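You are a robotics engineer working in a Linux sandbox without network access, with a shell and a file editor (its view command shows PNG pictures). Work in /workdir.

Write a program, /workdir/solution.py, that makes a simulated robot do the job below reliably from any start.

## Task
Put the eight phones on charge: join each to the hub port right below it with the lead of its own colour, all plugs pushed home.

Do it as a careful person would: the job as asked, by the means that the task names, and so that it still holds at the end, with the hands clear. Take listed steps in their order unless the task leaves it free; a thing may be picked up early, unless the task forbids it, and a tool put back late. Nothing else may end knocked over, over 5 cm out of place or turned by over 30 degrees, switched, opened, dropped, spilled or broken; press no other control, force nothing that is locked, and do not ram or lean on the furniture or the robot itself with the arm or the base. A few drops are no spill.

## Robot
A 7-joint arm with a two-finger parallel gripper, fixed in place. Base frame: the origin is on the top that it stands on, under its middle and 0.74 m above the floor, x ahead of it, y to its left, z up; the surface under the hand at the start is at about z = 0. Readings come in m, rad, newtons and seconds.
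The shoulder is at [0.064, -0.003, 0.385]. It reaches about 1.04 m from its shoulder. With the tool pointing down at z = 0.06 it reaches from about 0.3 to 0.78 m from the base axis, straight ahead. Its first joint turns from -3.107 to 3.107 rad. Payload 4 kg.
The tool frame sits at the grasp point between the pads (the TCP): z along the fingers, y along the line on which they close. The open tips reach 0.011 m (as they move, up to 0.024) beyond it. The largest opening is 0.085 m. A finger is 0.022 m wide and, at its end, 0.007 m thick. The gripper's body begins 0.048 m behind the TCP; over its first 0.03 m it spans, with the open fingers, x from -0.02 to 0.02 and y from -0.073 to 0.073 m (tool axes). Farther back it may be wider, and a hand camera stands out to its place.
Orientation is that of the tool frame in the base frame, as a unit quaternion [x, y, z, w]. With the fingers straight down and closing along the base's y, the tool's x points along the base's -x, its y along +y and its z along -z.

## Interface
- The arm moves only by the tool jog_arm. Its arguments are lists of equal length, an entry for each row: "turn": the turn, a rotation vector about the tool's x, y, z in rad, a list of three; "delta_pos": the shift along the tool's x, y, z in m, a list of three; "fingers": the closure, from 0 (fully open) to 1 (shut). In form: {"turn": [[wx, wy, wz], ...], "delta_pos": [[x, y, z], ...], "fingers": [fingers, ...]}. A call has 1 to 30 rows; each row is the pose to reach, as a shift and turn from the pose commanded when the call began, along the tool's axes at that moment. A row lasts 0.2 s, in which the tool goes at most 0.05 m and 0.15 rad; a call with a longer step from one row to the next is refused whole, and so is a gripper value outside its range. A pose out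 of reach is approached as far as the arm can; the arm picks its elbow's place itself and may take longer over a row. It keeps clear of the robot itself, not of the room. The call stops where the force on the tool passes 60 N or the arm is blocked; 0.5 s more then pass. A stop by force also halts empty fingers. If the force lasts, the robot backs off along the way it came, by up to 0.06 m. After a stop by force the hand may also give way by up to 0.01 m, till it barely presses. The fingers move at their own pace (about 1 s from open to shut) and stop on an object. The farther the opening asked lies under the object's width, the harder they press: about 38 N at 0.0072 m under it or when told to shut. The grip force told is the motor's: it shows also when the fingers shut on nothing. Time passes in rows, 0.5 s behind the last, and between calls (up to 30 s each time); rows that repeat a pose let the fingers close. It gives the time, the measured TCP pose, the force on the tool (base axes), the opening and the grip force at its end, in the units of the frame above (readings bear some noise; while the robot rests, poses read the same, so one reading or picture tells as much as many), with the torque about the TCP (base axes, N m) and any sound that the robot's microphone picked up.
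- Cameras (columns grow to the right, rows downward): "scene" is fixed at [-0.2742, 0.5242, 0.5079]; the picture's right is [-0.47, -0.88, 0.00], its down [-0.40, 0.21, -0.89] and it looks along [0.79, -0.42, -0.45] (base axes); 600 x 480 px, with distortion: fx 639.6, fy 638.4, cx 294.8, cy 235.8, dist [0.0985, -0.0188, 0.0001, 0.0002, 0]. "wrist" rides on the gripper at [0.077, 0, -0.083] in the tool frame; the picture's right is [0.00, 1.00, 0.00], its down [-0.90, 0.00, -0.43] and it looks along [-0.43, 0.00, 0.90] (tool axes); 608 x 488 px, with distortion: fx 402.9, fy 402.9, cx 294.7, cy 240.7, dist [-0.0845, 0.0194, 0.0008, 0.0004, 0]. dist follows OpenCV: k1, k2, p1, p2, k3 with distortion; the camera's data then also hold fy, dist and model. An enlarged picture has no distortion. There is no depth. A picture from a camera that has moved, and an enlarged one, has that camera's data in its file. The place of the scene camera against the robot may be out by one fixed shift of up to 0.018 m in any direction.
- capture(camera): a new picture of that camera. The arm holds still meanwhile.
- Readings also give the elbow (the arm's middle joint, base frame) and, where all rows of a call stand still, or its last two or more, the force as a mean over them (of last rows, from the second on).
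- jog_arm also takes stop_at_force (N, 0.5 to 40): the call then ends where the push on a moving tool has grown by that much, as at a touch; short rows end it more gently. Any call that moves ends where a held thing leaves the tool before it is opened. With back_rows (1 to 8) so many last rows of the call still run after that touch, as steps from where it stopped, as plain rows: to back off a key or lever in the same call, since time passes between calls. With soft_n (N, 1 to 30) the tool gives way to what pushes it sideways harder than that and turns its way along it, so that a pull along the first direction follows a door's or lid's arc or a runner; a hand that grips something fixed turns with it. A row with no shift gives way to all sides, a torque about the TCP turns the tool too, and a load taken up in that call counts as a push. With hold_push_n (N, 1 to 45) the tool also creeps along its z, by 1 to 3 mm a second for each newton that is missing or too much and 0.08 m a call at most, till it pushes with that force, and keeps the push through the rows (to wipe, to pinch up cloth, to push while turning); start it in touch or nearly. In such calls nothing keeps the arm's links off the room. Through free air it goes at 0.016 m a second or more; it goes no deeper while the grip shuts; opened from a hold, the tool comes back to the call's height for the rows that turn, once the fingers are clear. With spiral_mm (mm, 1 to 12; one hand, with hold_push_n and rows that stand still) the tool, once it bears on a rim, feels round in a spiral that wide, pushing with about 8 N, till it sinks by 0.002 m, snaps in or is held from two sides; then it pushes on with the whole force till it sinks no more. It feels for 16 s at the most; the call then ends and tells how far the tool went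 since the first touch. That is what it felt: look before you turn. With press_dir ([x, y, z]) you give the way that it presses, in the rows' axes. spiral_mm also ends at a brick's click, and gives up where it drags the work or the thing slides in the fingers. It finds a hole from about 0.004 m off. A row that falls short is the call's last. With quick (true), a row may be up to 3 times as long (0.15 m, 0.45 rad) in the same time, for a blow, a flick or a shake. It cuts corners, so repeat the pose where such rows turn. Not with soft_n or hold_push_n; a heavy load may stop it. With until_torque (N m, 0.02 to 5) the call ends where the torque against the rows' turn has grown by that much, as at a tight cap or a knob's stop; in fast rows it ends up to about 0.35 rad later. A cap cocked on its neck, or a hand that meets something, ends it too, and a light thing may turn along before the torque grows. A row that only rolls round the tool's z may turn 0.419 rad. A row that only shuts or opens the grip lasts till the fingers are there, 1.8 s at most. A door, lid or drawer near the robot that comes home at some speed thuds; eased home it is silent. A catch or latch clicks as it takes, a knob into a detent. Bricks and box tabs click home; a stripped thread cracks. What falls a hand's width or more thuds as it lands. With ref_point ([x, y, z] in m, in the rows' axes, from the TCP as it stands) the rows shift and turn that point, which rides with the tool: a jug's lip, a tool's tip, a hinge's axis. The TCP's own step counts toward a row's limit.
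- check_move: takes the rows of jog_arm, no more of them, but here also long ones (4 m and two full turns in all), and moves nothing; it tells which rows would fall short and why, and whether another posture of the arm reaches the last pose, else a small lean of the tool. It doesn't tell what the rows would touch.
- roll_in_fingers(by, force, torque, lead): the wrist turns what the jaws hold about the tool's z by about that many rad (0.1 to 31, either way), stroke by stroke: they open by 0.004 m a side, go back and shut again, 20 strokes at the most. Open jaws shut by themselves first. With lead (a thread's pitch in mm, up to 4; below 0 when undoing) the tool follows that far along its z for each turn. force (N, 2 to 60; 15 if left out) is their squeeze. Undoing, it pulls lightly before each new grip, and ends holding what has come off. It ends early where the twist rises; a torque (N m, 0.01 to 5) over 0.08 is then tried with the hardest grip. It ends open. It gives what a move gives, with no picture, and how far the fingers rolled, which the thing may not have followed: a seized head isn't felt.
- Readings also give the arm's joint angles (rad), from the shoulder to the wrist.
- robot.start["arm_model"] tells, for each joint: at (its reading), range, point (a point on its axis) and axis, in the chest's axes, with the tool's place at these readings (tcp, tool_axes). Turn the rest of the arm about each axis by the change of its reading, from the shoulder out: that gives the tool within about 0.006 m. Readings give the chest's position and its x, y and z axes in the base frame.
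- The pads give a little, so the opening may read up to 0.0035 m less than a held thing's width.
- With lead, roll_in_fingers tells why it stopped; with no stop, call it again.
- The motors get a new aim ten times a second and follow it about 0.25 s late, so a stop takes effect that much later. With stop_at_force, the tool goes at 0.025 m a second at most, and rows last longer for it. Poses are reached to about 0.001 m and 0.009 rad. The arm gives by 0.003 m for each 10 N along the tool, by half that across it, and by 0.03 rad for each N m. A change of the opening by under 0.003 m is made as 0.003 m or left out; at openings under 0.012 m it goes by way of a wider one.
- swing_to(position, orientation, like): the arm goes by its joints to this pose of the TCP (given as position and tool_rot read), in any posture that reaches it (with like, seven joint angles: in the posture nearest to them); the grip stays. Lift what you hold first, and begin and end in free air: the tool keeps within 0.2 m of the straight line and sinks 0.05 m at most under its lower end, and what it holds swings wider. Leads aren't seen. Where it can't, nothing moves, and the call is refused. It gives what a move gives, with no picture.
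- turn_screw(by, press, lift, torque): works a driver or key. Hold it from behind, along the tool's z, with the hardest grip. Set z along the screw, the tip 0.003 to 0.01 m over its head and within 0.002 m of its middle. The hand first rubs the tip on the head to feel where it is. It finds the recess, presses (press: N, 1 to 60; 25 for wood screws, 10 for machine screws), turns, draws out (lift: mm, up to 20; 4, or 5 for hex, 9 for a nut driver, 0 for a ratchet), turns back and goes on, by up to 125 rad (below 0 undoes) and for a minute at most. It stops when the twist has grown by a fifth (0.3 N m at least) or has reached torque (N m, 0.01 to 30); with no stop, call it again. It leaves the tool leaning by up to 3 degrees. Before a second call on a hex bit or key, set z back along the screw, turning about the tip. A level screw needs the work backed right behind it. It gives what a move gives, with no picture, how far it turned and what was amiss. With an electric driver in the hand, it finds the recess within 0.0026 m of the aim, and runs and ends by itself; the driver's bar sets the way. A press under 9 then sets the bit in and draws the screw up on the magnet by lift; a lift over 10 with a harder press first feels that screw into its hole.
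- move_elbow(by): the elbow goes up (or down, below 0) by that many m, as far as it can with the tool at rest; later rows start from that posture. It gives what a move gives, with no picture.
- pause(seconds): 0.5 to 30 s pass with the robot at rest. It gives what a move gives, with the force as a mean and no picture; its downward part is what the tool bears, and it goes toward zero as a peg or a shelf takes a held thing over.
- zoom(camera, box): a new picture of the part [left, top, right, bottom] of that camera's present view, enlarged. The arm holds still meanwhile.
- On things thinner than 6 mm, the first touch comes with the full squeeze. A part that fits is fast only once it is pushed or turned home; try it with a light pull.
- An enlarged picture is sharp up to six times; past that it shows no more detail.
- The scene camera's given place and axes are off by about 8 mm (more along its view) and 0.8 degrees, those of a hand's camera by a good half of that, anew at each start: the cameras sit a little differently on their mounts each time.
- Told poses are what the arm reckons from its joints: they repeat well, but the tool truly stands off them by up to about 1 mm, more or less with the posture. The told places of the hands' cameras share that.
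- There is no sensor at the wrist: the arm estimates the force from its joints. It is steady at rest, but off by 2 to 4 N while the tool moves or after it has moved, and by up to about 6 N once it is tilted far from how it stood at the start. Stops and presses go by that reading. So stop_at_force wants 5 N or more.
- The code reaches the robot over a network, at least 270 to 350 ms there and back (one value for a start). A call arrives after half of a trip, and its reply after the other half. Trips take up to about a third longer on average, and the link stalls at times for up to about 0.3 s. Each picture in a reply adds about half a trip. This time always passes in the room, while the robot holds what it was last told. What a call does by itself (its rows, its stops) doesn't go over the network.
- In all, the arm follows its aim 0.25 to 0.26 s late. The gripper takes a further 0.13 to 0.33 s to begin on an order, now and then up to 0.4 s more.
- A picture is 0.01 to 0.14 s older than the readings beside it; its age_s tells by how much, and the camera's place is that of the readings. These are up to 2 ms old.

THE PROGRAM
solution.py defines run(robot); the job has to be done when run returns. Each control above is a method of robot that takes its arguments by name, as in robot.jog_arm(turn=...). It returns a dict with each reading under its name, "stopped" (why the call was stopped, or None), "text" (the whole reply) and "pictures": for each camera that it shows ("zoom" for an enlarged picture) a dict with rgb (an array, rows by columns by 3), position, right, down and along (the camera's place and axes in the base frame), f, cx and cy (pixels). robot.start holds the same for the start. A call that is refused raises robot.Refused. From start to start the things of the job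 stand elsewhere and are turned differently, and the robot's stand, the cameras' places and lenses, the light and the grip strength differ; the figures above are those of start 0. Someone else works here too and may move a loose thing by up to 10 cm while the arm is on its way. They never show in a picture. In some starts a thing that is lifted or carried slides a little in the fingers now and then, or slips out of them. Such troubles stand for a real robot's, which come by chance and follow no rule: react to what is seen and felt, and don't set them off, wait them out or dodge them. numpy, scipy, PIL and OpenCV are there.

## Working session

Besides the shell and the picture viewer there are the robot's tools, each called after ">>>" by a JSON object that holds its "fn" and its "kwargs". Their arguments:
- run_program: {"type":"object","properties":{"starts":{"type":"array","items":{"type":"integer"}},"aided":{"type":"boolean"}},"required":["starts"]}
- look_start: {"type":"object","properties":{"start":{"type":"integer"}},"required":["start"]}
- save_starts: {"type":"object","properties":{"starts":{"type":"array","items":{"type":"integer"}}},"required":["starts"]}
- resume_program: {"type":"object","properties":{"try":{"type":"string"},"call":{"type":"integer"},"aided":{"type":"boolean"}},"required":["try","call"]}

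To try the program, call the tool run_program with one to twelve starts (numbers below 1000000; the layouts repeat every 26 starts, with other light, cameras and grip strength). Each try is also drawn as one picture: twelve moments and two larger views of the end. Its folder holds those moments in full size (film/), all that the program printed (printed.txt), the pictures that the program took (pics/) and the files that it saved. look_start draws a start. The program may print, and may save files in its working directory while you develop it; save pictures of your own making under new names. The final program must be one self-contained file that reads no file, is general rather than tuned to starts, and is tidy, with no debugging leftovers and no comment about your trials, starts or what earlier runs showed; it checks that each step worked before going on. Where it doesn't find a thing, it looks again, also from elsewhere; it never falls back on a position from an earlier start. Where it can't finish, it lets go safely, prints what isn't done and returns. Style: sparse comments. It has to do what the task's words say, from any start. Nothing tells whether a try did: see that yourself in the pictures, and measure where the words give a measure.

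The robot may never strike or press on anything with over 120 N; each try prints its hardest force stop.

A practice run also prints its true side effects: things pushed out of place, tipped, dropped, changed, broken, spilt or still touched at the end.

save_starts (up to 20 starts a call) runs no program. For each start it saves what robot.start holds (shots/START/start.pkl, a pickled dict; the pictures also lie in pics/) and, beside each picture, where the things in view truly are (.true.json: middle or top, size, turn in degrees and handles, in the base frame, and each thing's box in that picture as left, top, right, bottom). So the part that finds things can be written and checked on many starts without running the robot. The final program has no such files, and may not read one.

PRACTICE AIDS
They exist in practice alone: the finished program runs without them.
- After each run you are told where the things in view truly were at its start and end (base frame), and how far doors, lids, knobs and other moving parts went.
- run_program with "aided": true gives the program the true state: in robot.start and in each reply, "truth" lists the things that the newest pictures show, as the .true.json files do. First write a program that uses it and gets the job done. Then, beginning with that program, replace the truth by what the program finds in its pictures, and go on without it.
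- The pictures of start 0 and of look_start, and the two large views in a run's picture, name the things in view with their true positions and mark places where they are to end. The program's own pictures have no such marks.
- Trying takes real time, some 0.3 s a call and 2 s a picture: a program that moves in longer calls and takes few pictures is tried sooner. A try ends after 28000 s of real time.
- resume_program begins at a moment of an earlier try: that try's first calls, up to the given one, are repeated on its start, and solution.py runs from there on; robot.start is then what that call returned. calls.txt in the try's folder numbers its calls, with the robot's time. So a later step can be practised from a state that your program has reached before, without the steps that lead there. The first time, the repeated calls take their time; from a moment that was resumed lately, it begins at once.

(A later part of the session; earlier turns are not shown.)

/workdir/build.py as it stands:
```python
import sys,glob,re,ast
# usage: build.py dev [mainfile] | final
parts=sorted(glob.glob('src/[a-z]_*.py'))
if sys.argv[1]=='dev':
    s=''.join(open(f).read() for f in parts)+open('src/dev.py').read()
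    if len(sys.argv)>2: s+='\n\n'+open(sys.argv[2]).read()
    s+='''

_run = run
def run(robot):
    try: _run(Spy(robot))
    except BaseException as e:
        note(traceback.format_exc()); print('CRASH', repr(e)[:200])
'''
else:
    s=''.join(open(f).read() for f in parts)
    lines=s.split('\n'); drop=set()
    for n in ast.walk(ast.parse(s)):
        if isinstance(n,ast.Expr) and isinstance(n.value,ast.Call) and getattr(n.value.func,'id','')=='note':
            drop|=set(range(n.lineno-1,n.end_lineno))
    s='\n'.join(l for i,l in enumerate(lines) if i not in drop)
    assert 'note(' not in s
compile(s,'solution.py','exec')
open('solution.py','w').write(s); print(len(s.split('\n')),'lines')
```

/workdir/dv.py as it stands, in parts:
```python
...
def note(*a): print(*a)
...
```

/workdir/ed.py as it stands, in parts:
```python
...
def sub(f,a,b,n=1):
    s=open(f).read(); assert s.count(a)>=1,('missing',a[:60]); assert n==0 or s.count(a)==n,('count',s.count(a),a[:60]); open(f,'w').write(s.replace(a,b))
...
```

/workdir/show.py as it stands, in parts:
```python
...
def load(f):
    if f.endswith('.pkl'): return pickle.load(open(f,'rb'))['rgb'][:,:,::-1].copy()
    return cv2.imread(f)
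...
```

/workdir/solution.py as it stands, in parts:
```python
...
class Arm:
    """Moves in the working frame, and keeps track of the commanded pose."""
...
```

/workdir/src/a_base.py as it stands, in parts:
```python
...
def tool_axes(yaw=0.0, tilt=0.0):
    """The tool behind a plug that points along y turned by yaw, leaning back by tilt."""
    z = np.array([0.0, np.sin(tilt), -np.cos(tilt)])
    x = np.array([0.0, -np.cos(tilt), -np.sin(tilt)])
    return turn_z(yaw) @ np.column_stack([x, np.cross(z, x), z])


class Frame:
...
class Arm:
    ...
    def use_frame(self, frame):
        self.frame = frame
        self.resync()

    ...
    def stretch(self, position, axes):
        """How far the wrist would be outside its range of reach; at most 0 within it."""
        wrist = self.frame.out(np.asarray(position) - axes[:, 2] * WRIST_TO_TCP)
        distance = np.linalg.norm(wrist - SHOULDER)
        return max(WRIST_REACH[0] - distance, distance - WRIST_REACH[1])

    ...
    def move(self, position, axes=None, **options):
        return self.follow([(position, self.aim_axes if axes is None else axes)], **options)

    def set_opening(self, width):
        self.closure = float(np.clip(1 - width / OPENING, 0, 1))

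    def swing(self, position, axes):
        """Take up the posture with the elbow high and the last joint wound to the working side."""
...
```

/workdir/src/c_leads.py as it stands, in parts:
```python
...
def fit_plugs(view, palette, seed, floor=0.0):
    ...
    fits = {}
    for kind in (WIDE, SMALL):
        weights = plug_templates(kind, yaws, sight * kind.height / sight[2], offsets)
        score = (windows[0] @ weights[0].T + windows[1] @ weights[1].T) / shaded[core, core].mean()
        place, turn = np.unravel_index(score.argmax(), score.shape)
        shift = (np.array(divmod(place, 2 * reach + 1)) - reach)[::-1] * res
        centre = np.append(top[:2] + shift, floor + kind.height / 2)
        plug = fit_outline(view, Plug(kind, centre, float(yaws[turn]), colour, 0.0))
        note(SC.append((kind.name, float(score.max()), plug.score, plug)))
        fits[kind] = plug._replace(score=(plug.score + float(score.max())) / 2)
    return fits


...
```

```bash
cd /workdir; cat x0.py; cat m2.py; cat dv.py; cat t4.py; cat ed.py; cat sh.py
```

```text
def truth(arm, name):
    o = arm.robot.capture(camera='wrist')
    for cam in ('wrist', 'scene'):
        for t in o.get('truth') or []:
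            if t['name'] == name:
                return arm.frame.into(t['centre']), wrap(np.radians(t['yaw']) - arm.frame.yaw), t['tilt'], t
        if cam == 'wrist': o = arm.robot.capture(camera='scene')
def tell(arm, name, ref=np.zeros(3)):
    t = truth(arm, name)
    return 'unseen' if t is None else '%s yaw %.0f tilt %s' % (np.round((t[0] - ref) * 1000), np.degrees(t[1]), t[2])
def scene(arm, name):
    cv2.imwrite(name + '.png', arm.robot.capture(camera='scene')['pictures']['scene']['rgb'][:, :, ::-1])
def known(arm, x=0.2475, y=0.352):
    arm.use_frame(Frame([x, y, 0], 0)); arm.mount_error = np.array([0.0037, -0.0015, -0.0105, -0.0011, 0.0004, 0.0051]); arm.calibrated = True
def grip_offset(tilt, height):
    """TCP relative to the plug body's centre, in plug axes"""
    a = tool_axes(0, tilt)
    tip = np.array([0, -0.003 + 0.004 * np.sin(tilt), 0.001 + 0.011 * abs(np.sin(tilt)) - height / 2])
    return tip - a[:, 2] * TIP_SHUT
def pick(arm, name, tilt):
    c, yaw, _, t = truth(arm, name); wide = 'wide' in name
    h = 0.008 if wide else 0.007
    c = c - (0.001 if wide else 0) * turn_z(yaw) @ Y; c[2] = h / 2
    off = grip_offset(tilt, h); a = tool_axes(yaw, tilt); p = c + turn_z(yaw) @ off
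    arm.set_opening((0.016 if wide else 0.012) + 0.008)
    arm.move(arm.aim * [1, 1, 0] + max(arm.aim[2], 0.12) * Z); arm.move(p * [1, 1, 0] + 0.12 * Z, a); arm.move(p + 0.02 * Z); arm.move(p, step=0.005)
    arm.set_opening(0); arm.move(arm.aim, hold=3, loaded=True); note('picked', name, arm.width, arm.force)
    return off
def lay(arm, off, W, A, dx=0.03):
    arm.move(arm.aim * [1, 1, 0] + (0.25 + off[2]) * Z, step=0.025)
    arm.move((W + off + dx * X) * [1, 1, 0] + (0.25 + off[2]) * Z, A, step=0.025)
    arm.follow([(W + off + np.array(q), A) for q in [(dx, 0, .16), (dx, -.03, .14), (dx, -.11, .07), (dx, -0.09, 0.02), (0, 0, 0)]], step=0.015)
def probe(arm, name, port, off, nose, n=16, err=np.zeros(3), stop=30):
    home = port - 0.011 * Y + off + err
    arm.move(home - (nose + 0.003) * Y, step=0.005, hold=1); arm.look(); note('before', tell(arm, name, port))
    f0 = arm.force; out = []
    for i in range(n):
        arm.move(arm.aim + 0.0015 * Y, loaded=True, hold=1)
        out.append('%.1f:%.0f%s' % ((arm.position - home)[1] * 1000, -(arm.force - f0)[1], '*' if 'snap' in arm.reading['text'] else ''))
        if -(arm.force - f0)[1] > stop: break
    note(' '.join(out), arm.force - f0, (arm.position - home) * 1000, tell(arm, name, port)); arm.look()
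    arm.move(arm.aim + (arm.force - f0) * [0.0003, 0.0005, 0.0003], loaded=True, hold=1); note('unloaded', arm.force - f0, (arm.position - home) * 1000)
def release(arm, w):
    arm.set_opening(w + 0.008); arm.move(arm.aim, hold=3, loaded=True); arm.resync(); arm.move(arm.aim + 0.05 * Z, step=0.015)
def truth(arm, name):
    o = arm.robot.capture(camera='wrist')
    for cam in ('wrist', 'scene'):
        for t in o.get('truth') or []:
            if t['name'] == name:
                return arm.frame.into(t['centre']), wrap(np.radians(t['yaw']) - arm.frame.yaw), t['tilt'], t
        if cam == 'wrist': o = arm.robot.capture(camera='scene')
def tell(arm, name, ref=np.zeros(3)):
    t = truth(arm, name)
    return 'unseen' if t is None else '%s yaw %.0f tilt %s' % (np.round((t[0] - ref) * 1000), np.degrees(t[1]), t[2])
def scene(arm, name):
    cv2.imwrite(name + '.png', arm.robot.capture(camera='scene')['pictures']['scene']['rgb'][:, :, ::-1])
def known(arm, x=0.2475, y=0.352):
    arm.use_frame(Frame([x, y, 0], 0)); arm.mount_error = np.array([0.0037, -0.0015, -0.0105, -0.0011, 0.0004, 0.0051]); arm.calibrated = True
def grip_offset(tilt, height):
    """TCP relative to the plug body's centre, in plug axes"""
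    a = tool_axes(0, tilt)
    tip = np.array([0, -0.003 + 0.004 * np.sin(tilt), 0.001 + 0.011 * abs(np.sin(tilt)) - height / 2])
    return tip - a[:, 2] * TIP_SHUT
def pick(arm, name, tilt):
    c, yaw, _, t = truth(arm, name); wide = 'wide' in name
    h = 0.008 if wide else 0.007
    c = c - (0.001 if wide else 0) * turn_z(yaw) @ Y; c[2] = h / 2
    off = grip_offset(tilt, h); a = tool_axes(yaw, tilt); p = c + turn_z(yaw) @ off
    arm.set_opening((0.016 if wide else 0.012) + 0.008)
    arm.move(arm.aim * [1, 1, 0] + max(arm.aim[2], 0.12) * Z); arm.move(p * [1, 1, 0] + 0.12 * Z, a); arm.move(p + 0.02 * Z); arm.move(p, step=0.005)
    arm.set_opening(0); arm.move(arm.aim, hold=3, loaded=True); note('picked', name, arm.width, arm.force)
    return off
def lay(arm, off, W, A, dx=0.03):
    arm.move(arm.aim * [1, 1, 0] + (0.25 + off[2]) * Z, step=0.025)
    arm.move((W + off + dx * X) * [1, 1, 0] + (0.25 + off[2]) * Z, A, step=0.025)
    arm.follow([(W + off + np.array(q), A) for q in [(dx, 0, .16), (dx, -.03, .14), (dx, -.11, .07), (dx, -0.09, 0.02), (0, 0, 0)]], step=0.015)
def probe(arm, name, port, off, nose, n=16, err=np.zeros(3), stop=30):
    home = port - 0.011 * Y + off + err
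    arm.move(home - (nose + 0.003) * Y, step=0.005, hold=1); arm.look(); note('before', tell(arm, name, port))
    f0 = arm.force; out = []
    for i in range(n):
        arm.move(arm.aim + 0.0015 * Y, loaded=True, hold=1)
        out.append('%.1f:%.0f%s' % ((arm.position - home)[1] * 1000, -(arm.force - f0)[1], '*' if 'snap' in arm.reading['text'] else ''))
        if -(arm.force - f0)[1] > stop: break
    note(' '.join(out), arm.force - f0, (arm.position - home) * 1000, tell(arm, name, port)); arm.look()
    arm.move(arm.aim + (arm.force - f0) * [0.0003, 0.0005, 0.0003], loaded=True, hold=1); note('unloaded', arm.force - f0, (arm.position - home) * 1000)
def release(arm, w):
    arm.set_opening(w + 0.008); arm.move(arm.aim, hold=3, loaded=True); arm.resync(); arm.move(arm.aim + 0.05 * Z, step=0.015)
def trial(arm, name, port, off, nose, err):
    home = port - 0.011 * Y + off + np.array(err) / 1000
    arm.move(home - (nose + 0.003) * Y, step=0.005, hold=2)
    f0 = arm.force; e0 = arm.position - home + np.array(err) / 1000; out = []
    for d in (0.007, 0.004, 0.004, 0.004, 0.004):
        arm.move(arm.aim + d * Y, loaded=True, hold=1, step=0.002)
        out.append('%.1f:%.0f%s' % ((arm.position - home)[1] * 1000, -(arm.force - f0)[1], '*' if 'snap' in arm.reading['text'] else ''))
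        if '*' in out[-1] or -(arm.force - f0)[1] > 22: break
    note(err, np.round(e0[[0, 2]] * 1000, 1), ' '.join(out), arm.force - f0, tell(arm, name, port))
    arm.move(home - (nose + 0.022) * Y, loaded=True, step=0.004, hold=1); arm.move(arm.aim)
    note('      in hand', tell(arm, name, arm.position - off), arm.width)
def run(robot):
    arm = Arm(robot); known(arm)
    arm.swing([0.1, -0.15, 0.25], tool_axes(0, 0.1))
    A = tool_axes(0, 0.2); S = 'small red plug'
    for errs in ([(1.5, 0, 0), (-2.5, 0, 0), (0, 0, -1.5), (0, 0, 2), (0, 0, -2.5)],):
        off = pick(arm, 'wide red plug', 0.2); lay(arm, off, np.array([0, -0.035, 0.032]), A)
        for e in errs: trial(arm, 'wide red plug', HUB_PORT, off, 0.0095, e)
    probe(arm, 'wide red plug', HUB_PORT, off, 0.0095, stop=18); release(arm, 0.016); arm.move([0.04, -0.08, 0.15])
    off = pick(arm, S, 0.2); port = PHONE_PORT
    arm.move(arm.aim + 0.03 * Z - 0.01 * Y, step=0.015)
    arm.move(arm.aim * [1, 1, 0] + (port + off) * Z + 0.004 * Z, A, step=0.015); arm.move(port + off - 0.04 * Y + 0.004 * Z, step=0.015)
    for e in [(1, 0, 0), (-1.5, 0, 0), (0, 0, 1), (0, 0, -1), (2, 0, 0), (0, 0, 1.7), (0, 0, -1.7), (-3, 0, 0), (0, 0, -2.5), (0, 0, 2.5), (0, 0, 3.5), (0, 0, 0)]:
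        trial(arm, S, port, off, 0.007, e)
import pickle,glob,sys,numpy as np,cv2,time
from show import mont
np.set_printoptions(precision=4,suppress=True,linewidth=200)
for f in sorted(glob.glob('/workdir/src/[a-z]_*.py')): exec(compile(open(f).read(),f,'exec'))
def note(*a): print(*a)
def P(f):
    p=pickle.load(open(f,'rb'))
    if 'png' in p: p['rgb']=cv2.imdecode(p.pop('png'),1)[:,:,::-1].copy()
    return p
def V(f):
    p=P(f); return View(p,Frame(*p['frame']),p['mount'])
def bgr(im): return np.clip(im,0,255).astype(np.uint8)[:,:,::-1].copy()
SC=[]
NAMES='red yellow blue white green purple orange black'.split()
def palette_of(run):
    al=sorted(glob.glob(run+'/p0*.pkl'))[:40]
    i=[j for j,f in enumerate(al) if np.abs(pickle.load(open(f,'rb'))['mount']).max()>0][0]; last=P(al[i])
    return Palette(phone_colours([View(P(f),Frame(*last['frame']),last['mount']) for f in al[i-10:i]],port_places(np.zeros(3))[8:]))
def draw(tm,leads,k=1.0):
    im=cv2.resize(bgr(tm.rgb),None,fx=k,fy=k)
    px=lambda p: np.round((tm.pixels(p)+.5)*k).astype(np.int32)
    for l in leads.values():
        for q,v in zip(px(l.cable),l.shown): cv2.circle(im,tuple(q),1,(255,255,0) if v>.4 else (255,0,255),-1)
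        for p in l.plugs.values():
            R=turn_z(p.yaw); w=p.kind.width/2
            cv2.polylines(im,[px(p.centre+np.array([[-w,-.011,0],[w,-.011,0],[w,.011,0],[0,.02,0],[-w,.011,0]])@R.T)],True,(255,0,255) if p.kind is WIDE else (255,255,0),1)
    im=im[::-1].copy()
    for j,l in leads.items():
        for p in l.plugs.values():
            q=px(p.centre); cv2.putText(im,'%s%.0f'%('RYBWGPOK'[j],p.score*100),(q[0]-14,im.shape[0]-q[1]-int(22*k)),0,.4,(0,0,0),1)
    return im
from dv import *
import dv
dv.note=lambda *a:0
ims=[]
for S in (0,10,24,4,106,12,7,13,86,22):
    fs=sorted(glob.glob(f'runs/017_start{S}/p0*.pkl'))[-14:]; pal=palette_of(f'runs/017_start{S}')
    t=time.time(); tm=TableMap([V(f) for f in (fs[2],fs[4],fs[6],fs[7],fs[8],fs[9])],pal,low=(-0.16,-0.32)); L=tm.leads(); print(S,len(L),'%.2f'%(time.time()-t),end='; ')
    ims.append(draw(tm,L,1.1))
mont(ims,'v/m.jpg',2,880,352)
import re
def sub(f,a,b,n=1):
    s=open(f).read(); assert s.count(a)>=1,('missing',a[:60]); assert n==0 or s.count(a)==n,('count',s.count(a),a[:60]); open(f,'w').write(s.replace(a,b))
def between(f,a,b,new):
    s=open(f).read(); i=s.index(a); j=len(s) if b is None else s.index(b,i+1); open(f,'w').write(s[:i]+new+s[j:])
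import sys
from dv import *
cols=int(sys.argv[1]); w=int(sys.argv[2]); ims=[]
for f in sys.argv[3:]:
    im=bgr(P(f)['rgb']) if f.endswith('.pkl') else cv2.imread(f)
    cv2.putText(im,f.split('/')[-1][:-4],(5,22),0,.8,(255,0,255),2); ims.append(im)
mont(ims,'v/m.jpg',cols,w,int(w*ims[0].shape[0]/ims[0].shape[1]))
```

View /workdir/start0/pics/000_scene.png

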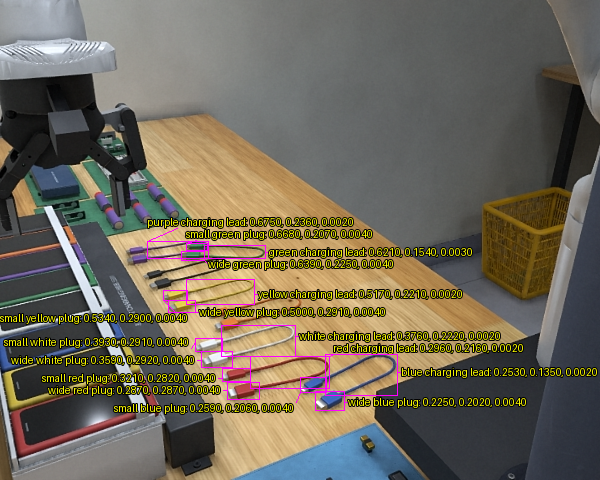

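```bash
cd /workdir; ls runs/019_start0 | head -60; cat runs/019_start0/log.txt; python3 sh.py 3 520 runs/019_start0/*.png 2>&1 | tail -2; cat show.py
```

```text
a0.png
a1.png
b0.png
b1.png
calls.txt
film
film.png
log.txt
p001.pkl
p002.pkl
p003.pkl
p004.pkl
p005.pkl
p006.pkl
p007.pkl
p008.pkl
p009.pkl
p010.pkl
p011.pkl
p012.pkl
pics
printed.txt
solution.py
[7|0] picked wide white plug 0.0160 [-1.  -2.6  0.9]
[14|0] [ 198. -271.    6.] yaw -14 tilt 81 [ 250. -300.    4.] yaw -15 tilt 90
[20|0] picked wide red plug 0.0160 [-0.8 -1.1  1. ]
[24|0] [ 66. -52. -28.] yaw -26 tilt 90
[27|1] before [ -1. -22.   0.] yaw 0 tilt 90
[38|1]   ! jog_arm None ['heard: snap']
[44|1] -11.5:-4 -9.7:-3 -8.7:0 -7.7:2 -7.3:2 -7.0:3 -6.7:6 -5.4:9 -4.9:11 -4.4:12 -0.1:9* -0.1:11 0.0:12 0.1:16 0.1:18 0.2:19 [  2.6 -19.4   7.3] [-0.1     0.2337  0.2891] [ -1. -10.   0.] yaw 0 tilt 89
[46|2] unloaded [ 0.5 -3.  -3.6] [ 0.     -0.0663  0.0891]
[49|2] [ 82. -90.   4.] yaw -53 tilt 88
[57|3] picked small red plug 0.0120 [-2.6 -1.7  1.7]
[63|4] before [ -1. -21.   0.] yaw 0 tilt 89
[72|4]   ! jog_arm None ['heard: snap']
[79|4] -8.6:-1 -7.5:1 -6.2:2 -5.3:6 -4.8:8 -3.9:8 -3.4:9 -2.8:10 -0.1:9* 0.4:11 0.5:13 0.6:17 0.7:20 0.8:21 0.9:25 [ -0.1 -25.    7.8] [0.2    0.9337 0.7891] [ -1. -11.   0.] yaw 0 tilt 88
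[81|5] unloaded [-1.1 -1.7 -2.2] [0.2    0.3337 2.0891]
[87|6] [ -1. -11.   0.] yaw 0 tilt 90
[94|6] picked wide yellow plug 0.0160 [-1.6 -0.3  1.1]
[98|6] [ 44. -19. -28.] yaw -4 tilt 90
[101|7] before [ -1. -21.   0.] yaw 0 tilt 90
[112|7]   ! jog_arm None ['heard: snap']
[118|7] -10.9:-0 -9.8:1 -8.5:4 -8.1:4 -7.3:7 -6.8:8 -5.8:8 -5.3:11 -5.0:13 -4.6:15 -0.4:11* -0.3:14 -0.3:16 -0.2:17 -0.1:21 0.0:24 [  1.5 -23.5   5.6] [0.     0.0337 0.1891] [ -1. -10.   0.] yaw 0 tilt 89
[120|8] unloaded [ 1.6 -3.3 -5.4] [ 0.1    -0.3663 -0.0109]
[123|8] [ 60. -39.   4.] yaw -15 tilt 90
[131|9] picked small yellow plug 0.0120 [-3.3 -0.2  1.1]
[137|10] before [ -1. -21.  -1.] yaw 0 tilt 90
[146|10]   ! jog_arm None ['heard: snap']
[152|10] -8.3:2 -7.4:1 -6.1:4 -5.8:4 -5.2:7 -4.1:8 -3.6:11 -3.1:13 -0.2:10* -0.1:13 0.0:15 0.1:17 0.2:21 0.3:22 [ -1.5 -22.4  10.2] [0.2    0.3337 0.5891] [ -1. -11.   0.] yaw 0 tilt 89
[154|11] unloaded [ 1.1 -3.6 -2.7] [-0.5    -0.1663  1.4891]
[160|12] [ -1. -11.   0.] yaw 0 tilt 90
import sys,pickle,numpy as np,cv2
def load(f):
    if f.endswith('.pkl'): return pickle.load(open(f,'rb'))['rgb'][:,:,::-1].copy()
    return cv2.imread(f)
def mont(files,out,cols=3,w=608,h=488,label=True):
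    ims=[]
    for f in files:
        im=load(f) if isinstance(f,str) else f
        k=min(w/im.shape[1],h/im.shape[0]); im=cv2.resize(im,None,fx=k,fy=k,interpolation=cv2.INTER_AREA if k<1 else cv2.INTER_CUBIC)
        c=np.zeros((h,w,3),np.uint8); c[:im.shape[0],:im.shape[1]]=im[:h,:w]
        if label and isinstance(f,str): cv2.putText(c,f.split('/')[-1][:-4],(5,18),0,.55,(255,0,255),2)
        ims.append(c)
    while len(ims)%cols: ims.append(ims[0]*0)
    cv2.imwrite(out,np.vstack([np.hstack(ims[i:i+cols]) for i in range(0,len(ims),cols)]),[cv2.IMWRITE_JPEG_QUALITY,92])
if __name__=='__main__':
    cols=int(sys.argv[1]); w=int(sys.argv[2])
    mont(sys.argv[3:],'v/m.jpg',cols,w,int(w*488/608))
```

```bash
cd /workdir; python3 sh.py 3 500 runs/019_start0/p001.pkl runs/019_start0/p003.pkl runs/019_start0/p004.pkl runs/019_start0/p006.pkl runs/019_start0/p009.pkl runs/019_start0/p012.pkl runs/019_start0/b1.png runs/019_start0/a1.png runs/019_start0/b0.png
```

```text
(no output)
```

View /workdir/v/m.jpg

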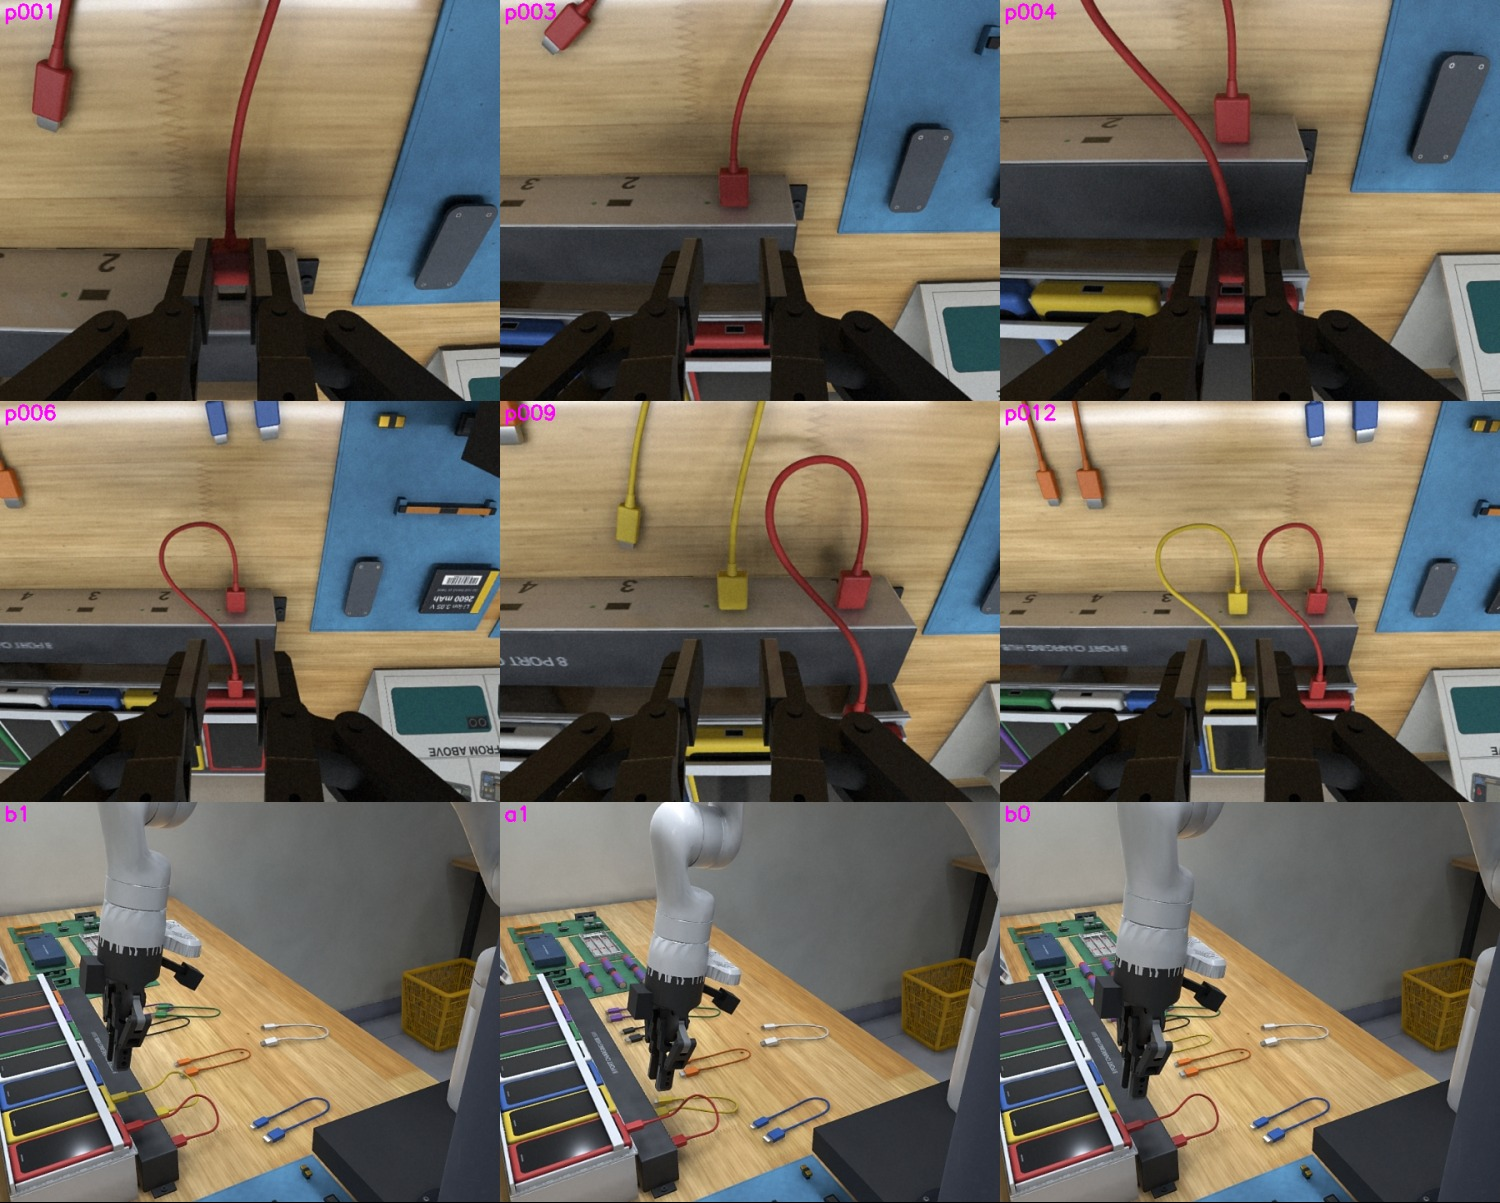

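```bash
cd /workdir; cat > /tmp/a.py <<'E'
import pickle,glob,numpy as np
np.set_printoptions(precision=4,suppress=True,linewidth=200)
for f in sorted(glob.glob('shots/*/start.pkl'))[:60:5]:
    s=pickle.load(open(f,'rb')); m=s['arm_model']
    if f.startswith('shots/0/'): print([k for k in s]); print(m)
    print(f, s.get('chest_position'), s['position'], np.array(s['joints']) if 'joints' in s else '')
E
python3 /tmp/a.py
```

```text
['stopped', 'text', 'clock', 'position', 'tool_rot', 'force', 'moment', 'gripper_width', 'gripper_force', 'joint angles', 'elbow', 'chest position', 'chest axes', 'pictures', 'arm_model']
{'at': [0.98698, 0.60877, -0.13701, 1.4769, 0.08936, 1.06133, 1.99666], 'range': [[-3.05433, 3.05433], [-2.19911, 2.19911], [-3.05433, 3.05433], [0.03491, 2.53073], [-3.05433, 3.05433], [-2.04204, 2.04204], [-3.05433, 3.05433]], 'point': [[0.06, 0.0, -0.1283], [0.0645, -0.003, 0.0], [0.1361, 0.0939, 0.1726], [0.1968, 0.1972, 0.3457], [0.2666, 0.3657, 0.2447], [0.3048, 0.45, 0.1931], [0.3046, 0.4501, 0.0256]], 'axis': [[0.0, 0.0, 1.0], [-0.8344, 0.5512, 0.0], [-0.3152, -0.4771, -0.8204], [-0.8883, 0.4526, 0.0781], [-0.3621, -0.7947, 0.4871], [-0.91, 0.4147, 0.0001], [-0.0001, -0.0006, 1.0]], 'slides': [False, False, False, False, False, False, False], 'tcp': [0.3046, 0.4502, -0.1164], 'tool_axes': [[-1.0, 0.0017, -0.0001], [0.0017, 1.0, 0.0006], [0.0001, 0.0006, -1.0]]}
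shots/0/start.pkl None [0.3048, 0.4499, 0.2683] 
shots/105/start.pkl None [0.2433, 0.3899, 0.3608] 
shots/119/start.pkl None [0.5416, -0.0455, 0.3168] 
shots/128/start.pkl None [0.5671, -0.0912, 0.3128] 
shots/17/start.pkl None [0.4794, 0.2552, 0.3638] 
shots/21/start.pkl None [0.2613, 0.4762, 0.2981] 
shots/26/start.pkl None [0.535, 0.0954, 0.3655] 
shots/34/start.pkl None [0.5365, 0.0887, 0.3415] 
shots/46/start.pkl None [0.3443, 0.3048, 0.3642] 
shots/54/start.pkl None [0.4609, 0.109, 0.304] 
shots/68/start.pkl None [0.5361, 0.0896, 0.2802] 
shots/78/start.pkl None [0.2687, 0.3639, 0.2957] 
```

```bash
cd /workdir; cat > /tmp/a.py <<'E'
import pickle,glob,numpy as np
np.set_printoptions(precision=4,suppress=True,linewidth=200)
P=[]
for f in sorted(glob.glob('shots/*/start.pkl')):
    s=pickle.load(open(f,'rb')); m=s['arm_model']
    P.append(np.r_[s['chest position'], m['point'][0], m['point'][1][2]])
P=np.array(P); print(P.min(0),P.max(0))
E
python3 /tmp/a.py
cat > m3.py <<'E'
def run(robot):
    arm = Arm(robot); arm.use_frame(Frame([0.2475, 0.302, 0], 0))
    arm.swing([0.1, -0.15, 0.25], tool_axes(0, 0.1))
    def rep(tag, p, a):
        note(tag, 'err', np.round((arm.position - p) * 1000, 1), 'rot %.3f' % np.linalg.norm(Rotation.from_matrix(arm.axes @ a.T).as_rotvec()), 'stretch %.3f' % arm.stretch(p, a), np.round(arm.reading['joint angles'], 2), 't %.1f' % arm.reading['clock'])
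    arm.set_opening(0.02)
    for x, y in ((0.08, -0.09), (0.45, -0.09)):
        p = np.array([x, y, 0.1]); arm.move(p, tool_axes(0, 0.2))
        for yaw in (-0.4, -0.8, -1.2, -1.6, -2.0, -1.2, -0.4, 0):
            a = tool_axes(yaw, 0.2); arm.move(p, a); rep('yaw %s %s' % (x, yaw), p, a)
    note(robot.check_move(turn=[[0, 0, 0]], delta_pos=[[0, 0.5, 0]], fingers=[0.5]))
    arm.move([0.1, -0.15, 0.1], tool_axes(0, 0))
    for x, y, yaw, tilt in ((0.05, -0.15, 0, 0), (0.02, -0.15, 0, 0), (-0.02, -0.15, 0, 0), (-0.02, -0.15, 0, -0.2), (-0.02, -0.15, 0, -0.4), (-0.02, -0.05, 0, 0), (0.0, -0.05, 0, 0.2), (0.04, -0.15, 0, 0.2), (0.1, -0.3, 0, 0), (0.1, -0.3, 0, 0.4), (0.1, -0.3, 0, -0.4), (0.1, -0.3, 1.57, 0.2), (0.06, -0.3, 1.57, 0.2), (0.2, -0.3, 3, 0.2), (0.2, -0.3, 4.4, 0.2), (0.2, -0.3, 3, 0.2), (0.2, -0.3, 1.5, 0.2), (0.2, -0.3, 0, 0.2)):
        p = np.array([x, y, 0.07]); a = tool_axes(yaw, tilt); arm.move(p, a); rep(str((x, y, yaw, tilt)), p, a)
E
python3 - <<'E'
from ed import *
sub('src/c_leads.py',"        note(SC.append((kind.name, float(score.max()), plug.score, plug)))\n","")
E
python3 build.py dev m3.py
```

```text
[-0.0002 -0.0002  0.3846  0.06    0.     -0.1283  0.    ] [ 0.0002  0.0002  0.385   0.06    0.     -0.1283  0.    ]
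767 lines
```

>>> {"fn": "run_program", "kwargs": {"starts": [0]}}

```text
start 0: the program ran to its end; ended at 92 s after 39 calls; force stops 0; side effects: none; picture: runs/021_start0/film.png
truly, at the start (base frame, m): red charging lead middle [0.296, 0.216, 0.002]; wide red plug middle [0.287, 0.287, 0.004], turned -6.0 degrees; small red plug middle [0.321, 0.282, 0.004], turned -6.0 degrees; yellow charging lead middle [0.517, 0.221, 0.002]; wide yellow plug middle [0.5, 0.291, 0.004], turned 0.0 degrees; small yellow plug middle [0.534, 0.29, 0.004], turned 0.0 degrees; blue charging lead middle [0.253, 0.135, 0.002]; wide blue plug middle [0.225, 0.202, 0.004], turned 9.0 degrees; small blue plug middle [0.259, 0.206, 0.004], turned 9.0 degrees; white charging lead middle [0.376, 0.222, 0.002]; wide white plug middle [0.359, 0.292, 0.004], turned 0.0 degrees; small white plug middle [0.393, 0.291, 0.004], turned 0.0 degrees; green charging lead middle [0.621, 0.154, 0.003]; wide green plug middle [0.639, 0.225, 0.004], turned -28.0 degrees; small green plug middle [0.668, 0.207, 0.004], turned -28.0 degrees; purple charging lead middle [0.675, 0.236, 0.002]
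truly, at the end (base frame, m): red charging lead middle [0.296, 0.216, 0.002]; wide red plug middle [0.287, 0.287, 0.004], turned -6.0 degrees; small red plug middle [0.321, 0.282, 0.004], turned -6.0 degrees; yellow charging lead middle [0.517, 0.221, 0.002]; wide yellow plug middle [0.5, 0.291, 0.004], turned 0.0 degrees; small yellow plug middle [0.534, 0.29, 0.004], turned 0.0 degrees; blue charging lead middle [0.253, 0.135, 0.002]; wide blue plug middle [0.225, 0.202, 0.004], turned 9.0 degrees; small blue plug middle [0.259, 0.206, 0.004], turned 9.0 degrees; white charging lead middle [0.376, 0.222, 0.002]; wide white plug middle [0.359, 0.292, 0.004], turned 0.0 degrees; small white plug middle [0.393, 0.291, 0.004], turned 0.0 degrees; green charging lead middle [0.621, 0.154, 0.003]; wide green plug middle [0.639, 0.225, 0.004], turned -28.0 degrees; small green plug middle [0.668, 0.207, 0.004], turned -28.0 degrees; purple charging lead middle [0.675, 0.236, 0.002]
```

```bash
cd /workdir; D=$(ls -d runs/* | tail -1); cut -c1-700 $D/log.txt
```

```text
[3|0] yaw 0.08 -0.4 err [0.5 0.3 0.5] rot 0.006 stretch -0.024 [ 0.39  0.68 -0.22  2.38 -0.27 -0.07 -2.26] t 16.1
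[4|0] yaw 0.08 -0.8 err [0.3 0.4 0.2] rot 0.002 stretch -0.016 [ 0.54  0.67 -0.13  2.41 -0.39 -0.14 -2.62] t 17.7
[5|0] yaw 0.08 -1.2 err [ 0.2  0.2 -0.3] rot 0.003 stretch -0.019 [ 0.67  0.67 -0.08  2.4  -0.8  -0.16 -2.69] t 19.5
[6|0] yaw 0.08 -1.6 err [ 0.1  0.3 -0.3] rot 0.001 stretch -0.032 [ 0.91  0.67  0.15  2.36 -1.3  -0.06 -2.68] t 21.3
[7|0] yaw 0.08 -2.0 err [ 0.   0.7 -0.1] rot 0.004 stretch -0.054 [ 1.52  0.92  1.    2.31 -1.35  0.56 -3.08] t 23.4
[8|0] yaw 0.08 -1.2 err [0.1 0.  0.5] rot 0.002 stretch -0.019 [ 1.4   0.88  0.97  2.43 -1.74  0.63 -1.79] t 25.6
[9|0] yaw 0.08 -0.4 err [-0.4 -0.2  0.3] rot 0.002 stretch -0.024 [ 1.26  0.92  1.03  2.41 -1.65  0.86 -0.92] t 27.9
[10|0] yaw 0.08 0 err [-0.4  0.5 -0.7] rot 0.005 stretch -0.042 [ 1.2   0.92  1.02  2.35 -1.53  0.93 -0.59] t 29.6
[12|0] yaw 0.45 -0.4 err [-0.2 -0.5  0.3] rot 0.004 stretch -0.093 [ 0.66  1.28  1.06  1.1  -1.27  1.26 -1.61] t 34.3
[13|0] yaw 0.45 -0.8 err [0.2 0.1 0.4] rot 0.006 stretch -0.109 [ 0.73  1.28  1.12  1.19 -1.31  1.2  -1.98] t 36.0
[14|0] yaw 0.45 -1.2 err [ 0.3  0.1 -0.4] rot 0.003 stretch -0.115 [ 0.79  1.31  1.18  1.22 -1.31  1.16 -2.4 ] t 37.6
[15|0] yaw 0.45 -1.6 err [0.  0.2 0.1] rot 0.004 stretch -0.111 [ 0.84  1.34  1.25  1.2  -1.3   1.18 -2.86] t 39.3
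[16|0] yaw 0.45 -2.0 err [-0.6 -0.6 -0.6] rot 0.216 stretch -0.097 [ 0.88  1.47  1.5   1.18 -1.47  1.34 -3.06] t 41.0
[17|0] yaw 0.45 -1.2 err [-0.1  0.2  0.7] rot 0.003 stretch -0.115 [ 0.83  1.43  1.42  1.23 -1.52  1.33 -2.38] t 42.9
[18|0] yaw 0.45 -0.4 err [-0.1 -0.7  0.6] rot 0.004 stretch -0.093 [ 0.71  1.41  1.36  1.11 -1.53  1.45 -1.59] t 45.1
[19|0] yaw 0.45 0 err [ 0.2  0.1 -0.1] rot 0.005 stretch -0.071 [ 0.65  1.42  1.34  0.98 -1.5   1.52 -1.26] t 46.8
[20|0] {'stopped': None, 'text': 'would fall short: row 1 (row 1: joint 4 at its end (1 is at the shoulder); short by 0.045 m and 0.0 rad; no clear posture reaches the last pose from here; it does with the tool turned by [-0.262, 0.0, 0.0] rad about the base axes)', 'would fall short': 'row 1 (row 1: joint 4 at its end (1 is at the shoulder); short by 0.045 m and 0.0 rad; no clear posture reaches the last pose from here; it does with the tool turned by [-0.262, 0.0, 0.0] rad about the base axes)', 'pictures': {}}
[22|0] (0.05, -0.15, 0, 0) err [ 0.3 -0.8 -0.5] rot 0.005 stretch -0.017 [ 1.42  1.39  1.44  2.44 -1.56  1.35 -0.56] t 51.2
[23|0] (0.02, -0.15, 0, 0) err [ 0.1 -0.3  1. ] rot 0.007 stretch 0.008 [ 1.48  1.37  1.44  2.52 -1.57  1.33 -0.55] t 52.3
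[24|0] (-0.02, -0.15, 0, 0) err [19.5  1.1  0. ] rot 0.007 stretch 0.039 [ 0.7   0.76  0.02  2.53 -3.06  0.14  0.8 ] t 58.8
[25|0] (-0.02, -0.15, 0, -0.2) err [-0.4 -0.3  0. ] rot 0.003 stretch -0.007 [ 1.02  0.77  0.17  2.44 -3.08 -0.09  0.61] t 60.1
[26|0] (-0.02, -0.15, 0, -0.4) err [ 0.4 -0.3  0.1] rot 0.007 stretch -0.056 [ 1.16  0.83  0.2   2.28 -2.97 -0.38  0.4 ] t 61.4
[27|0] (-0.02, -0.05, 0, 0) err [-0.4  0.   0.3] rot 0.009 stretch -0.038 [ 0.96  0.75 -0.04  2.34 -2.75 -0.07  0.2 ] t 63.3
[28|0] (0.0, -0.05, 0, 0.2) err [ 0.1 -0.3 -0.1] rot 0.002 stretch -0.003 [ 0.8   0.77  0.02  2.45 -2.53  0.27  0.17] t 64.6
[29|0] (0.04, -0.15, 0, 0.2) err [ 0.5  0.7 -0.4] rot 0.001 stretch 0.020 [ 0.48  0.78  0.14  2.52 -2.25  0.37  0.31] t 66.9
[30|0] (0.1, -0.3, 0, 0) err [ 0.4 -0.7 -0.4] rot 0.002 stretch -0.023 [-0.03  0.75 -0.04  2.39 -1.88 -0.02  0.31] t 68.9
[31|0] (0.1, -0.3, 0, 0.4) err [ 0.5  0.9 -0.3] rot 0.006 stretch -0.047 [-0.92  1.03 -0.75  2.29 -2.11 -0.31  0.95] t 70.7
[32|0] (0.1, -0.3, 0, -0.4) err [0.5 0.1 0. ] rot 0.003 stretch -0.049 [ 0.44  0.83  0.05  2.31 -2.02 -0.37  0.05] t 73.1
[33|0] (0.1, -0.3, 1.57, 0.2) err [-0.3  0.3  0. ] rot 0.003 stretch -0.084 [-0.52  0.97 -0.76  2.17 -2.09 -0.7   2.1 ] t 77.5
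[34|0] (0.06, -0.3, 1.57, 0.2) err [-0.6 -0.1  0.1] rot 0.001 stretch -0.044 [-0.5   0.94 -0.71  2.31 -1.99 -0.6   1.97] t 78.6
[35|0] (0.2, -0.3, 3, 0.2) err [-10.    0.   -0.2] rot 0.105 stretch -0.136 [-0.61  1.59 -1.51  2.   -1.54 -1.72  3.06] t 82.7
[36|0] (0.2, -0.3, 4.4, 0.2) err [-10.4  -1.   -0.1] rot 1.505 stretch -0.065 [-0.6   1.56 -1.47  2.01 -1.56 -1.68  3.06] t 83.8
[37|0] (0.2, -0.3, 3, 0.2) err [-10.8  -1.7  -0.4] rot 0.106 stretch -0.136 [-0.6   1.54 -1.46  2.02 -1.56 -1.66  3.05] t 84.9
[38|0] (0.2, -0.3, 1.5, 0.2) err [ 0.3 -0.4 -0.3] rot 0.007 stretch -0.184 [-0.72  1.56 -1.48  1.82 -1.74 -1.56  1.98] t 88.2
[39|0] (0.2, -0.3, 0, 0.2) err [ 0.3 -0.5  0.9] rot 0.001 stretch -0.127 [-0.92  1.53 -1.45  2.02 -1.65 -1.26  0.48] t 91.7
```

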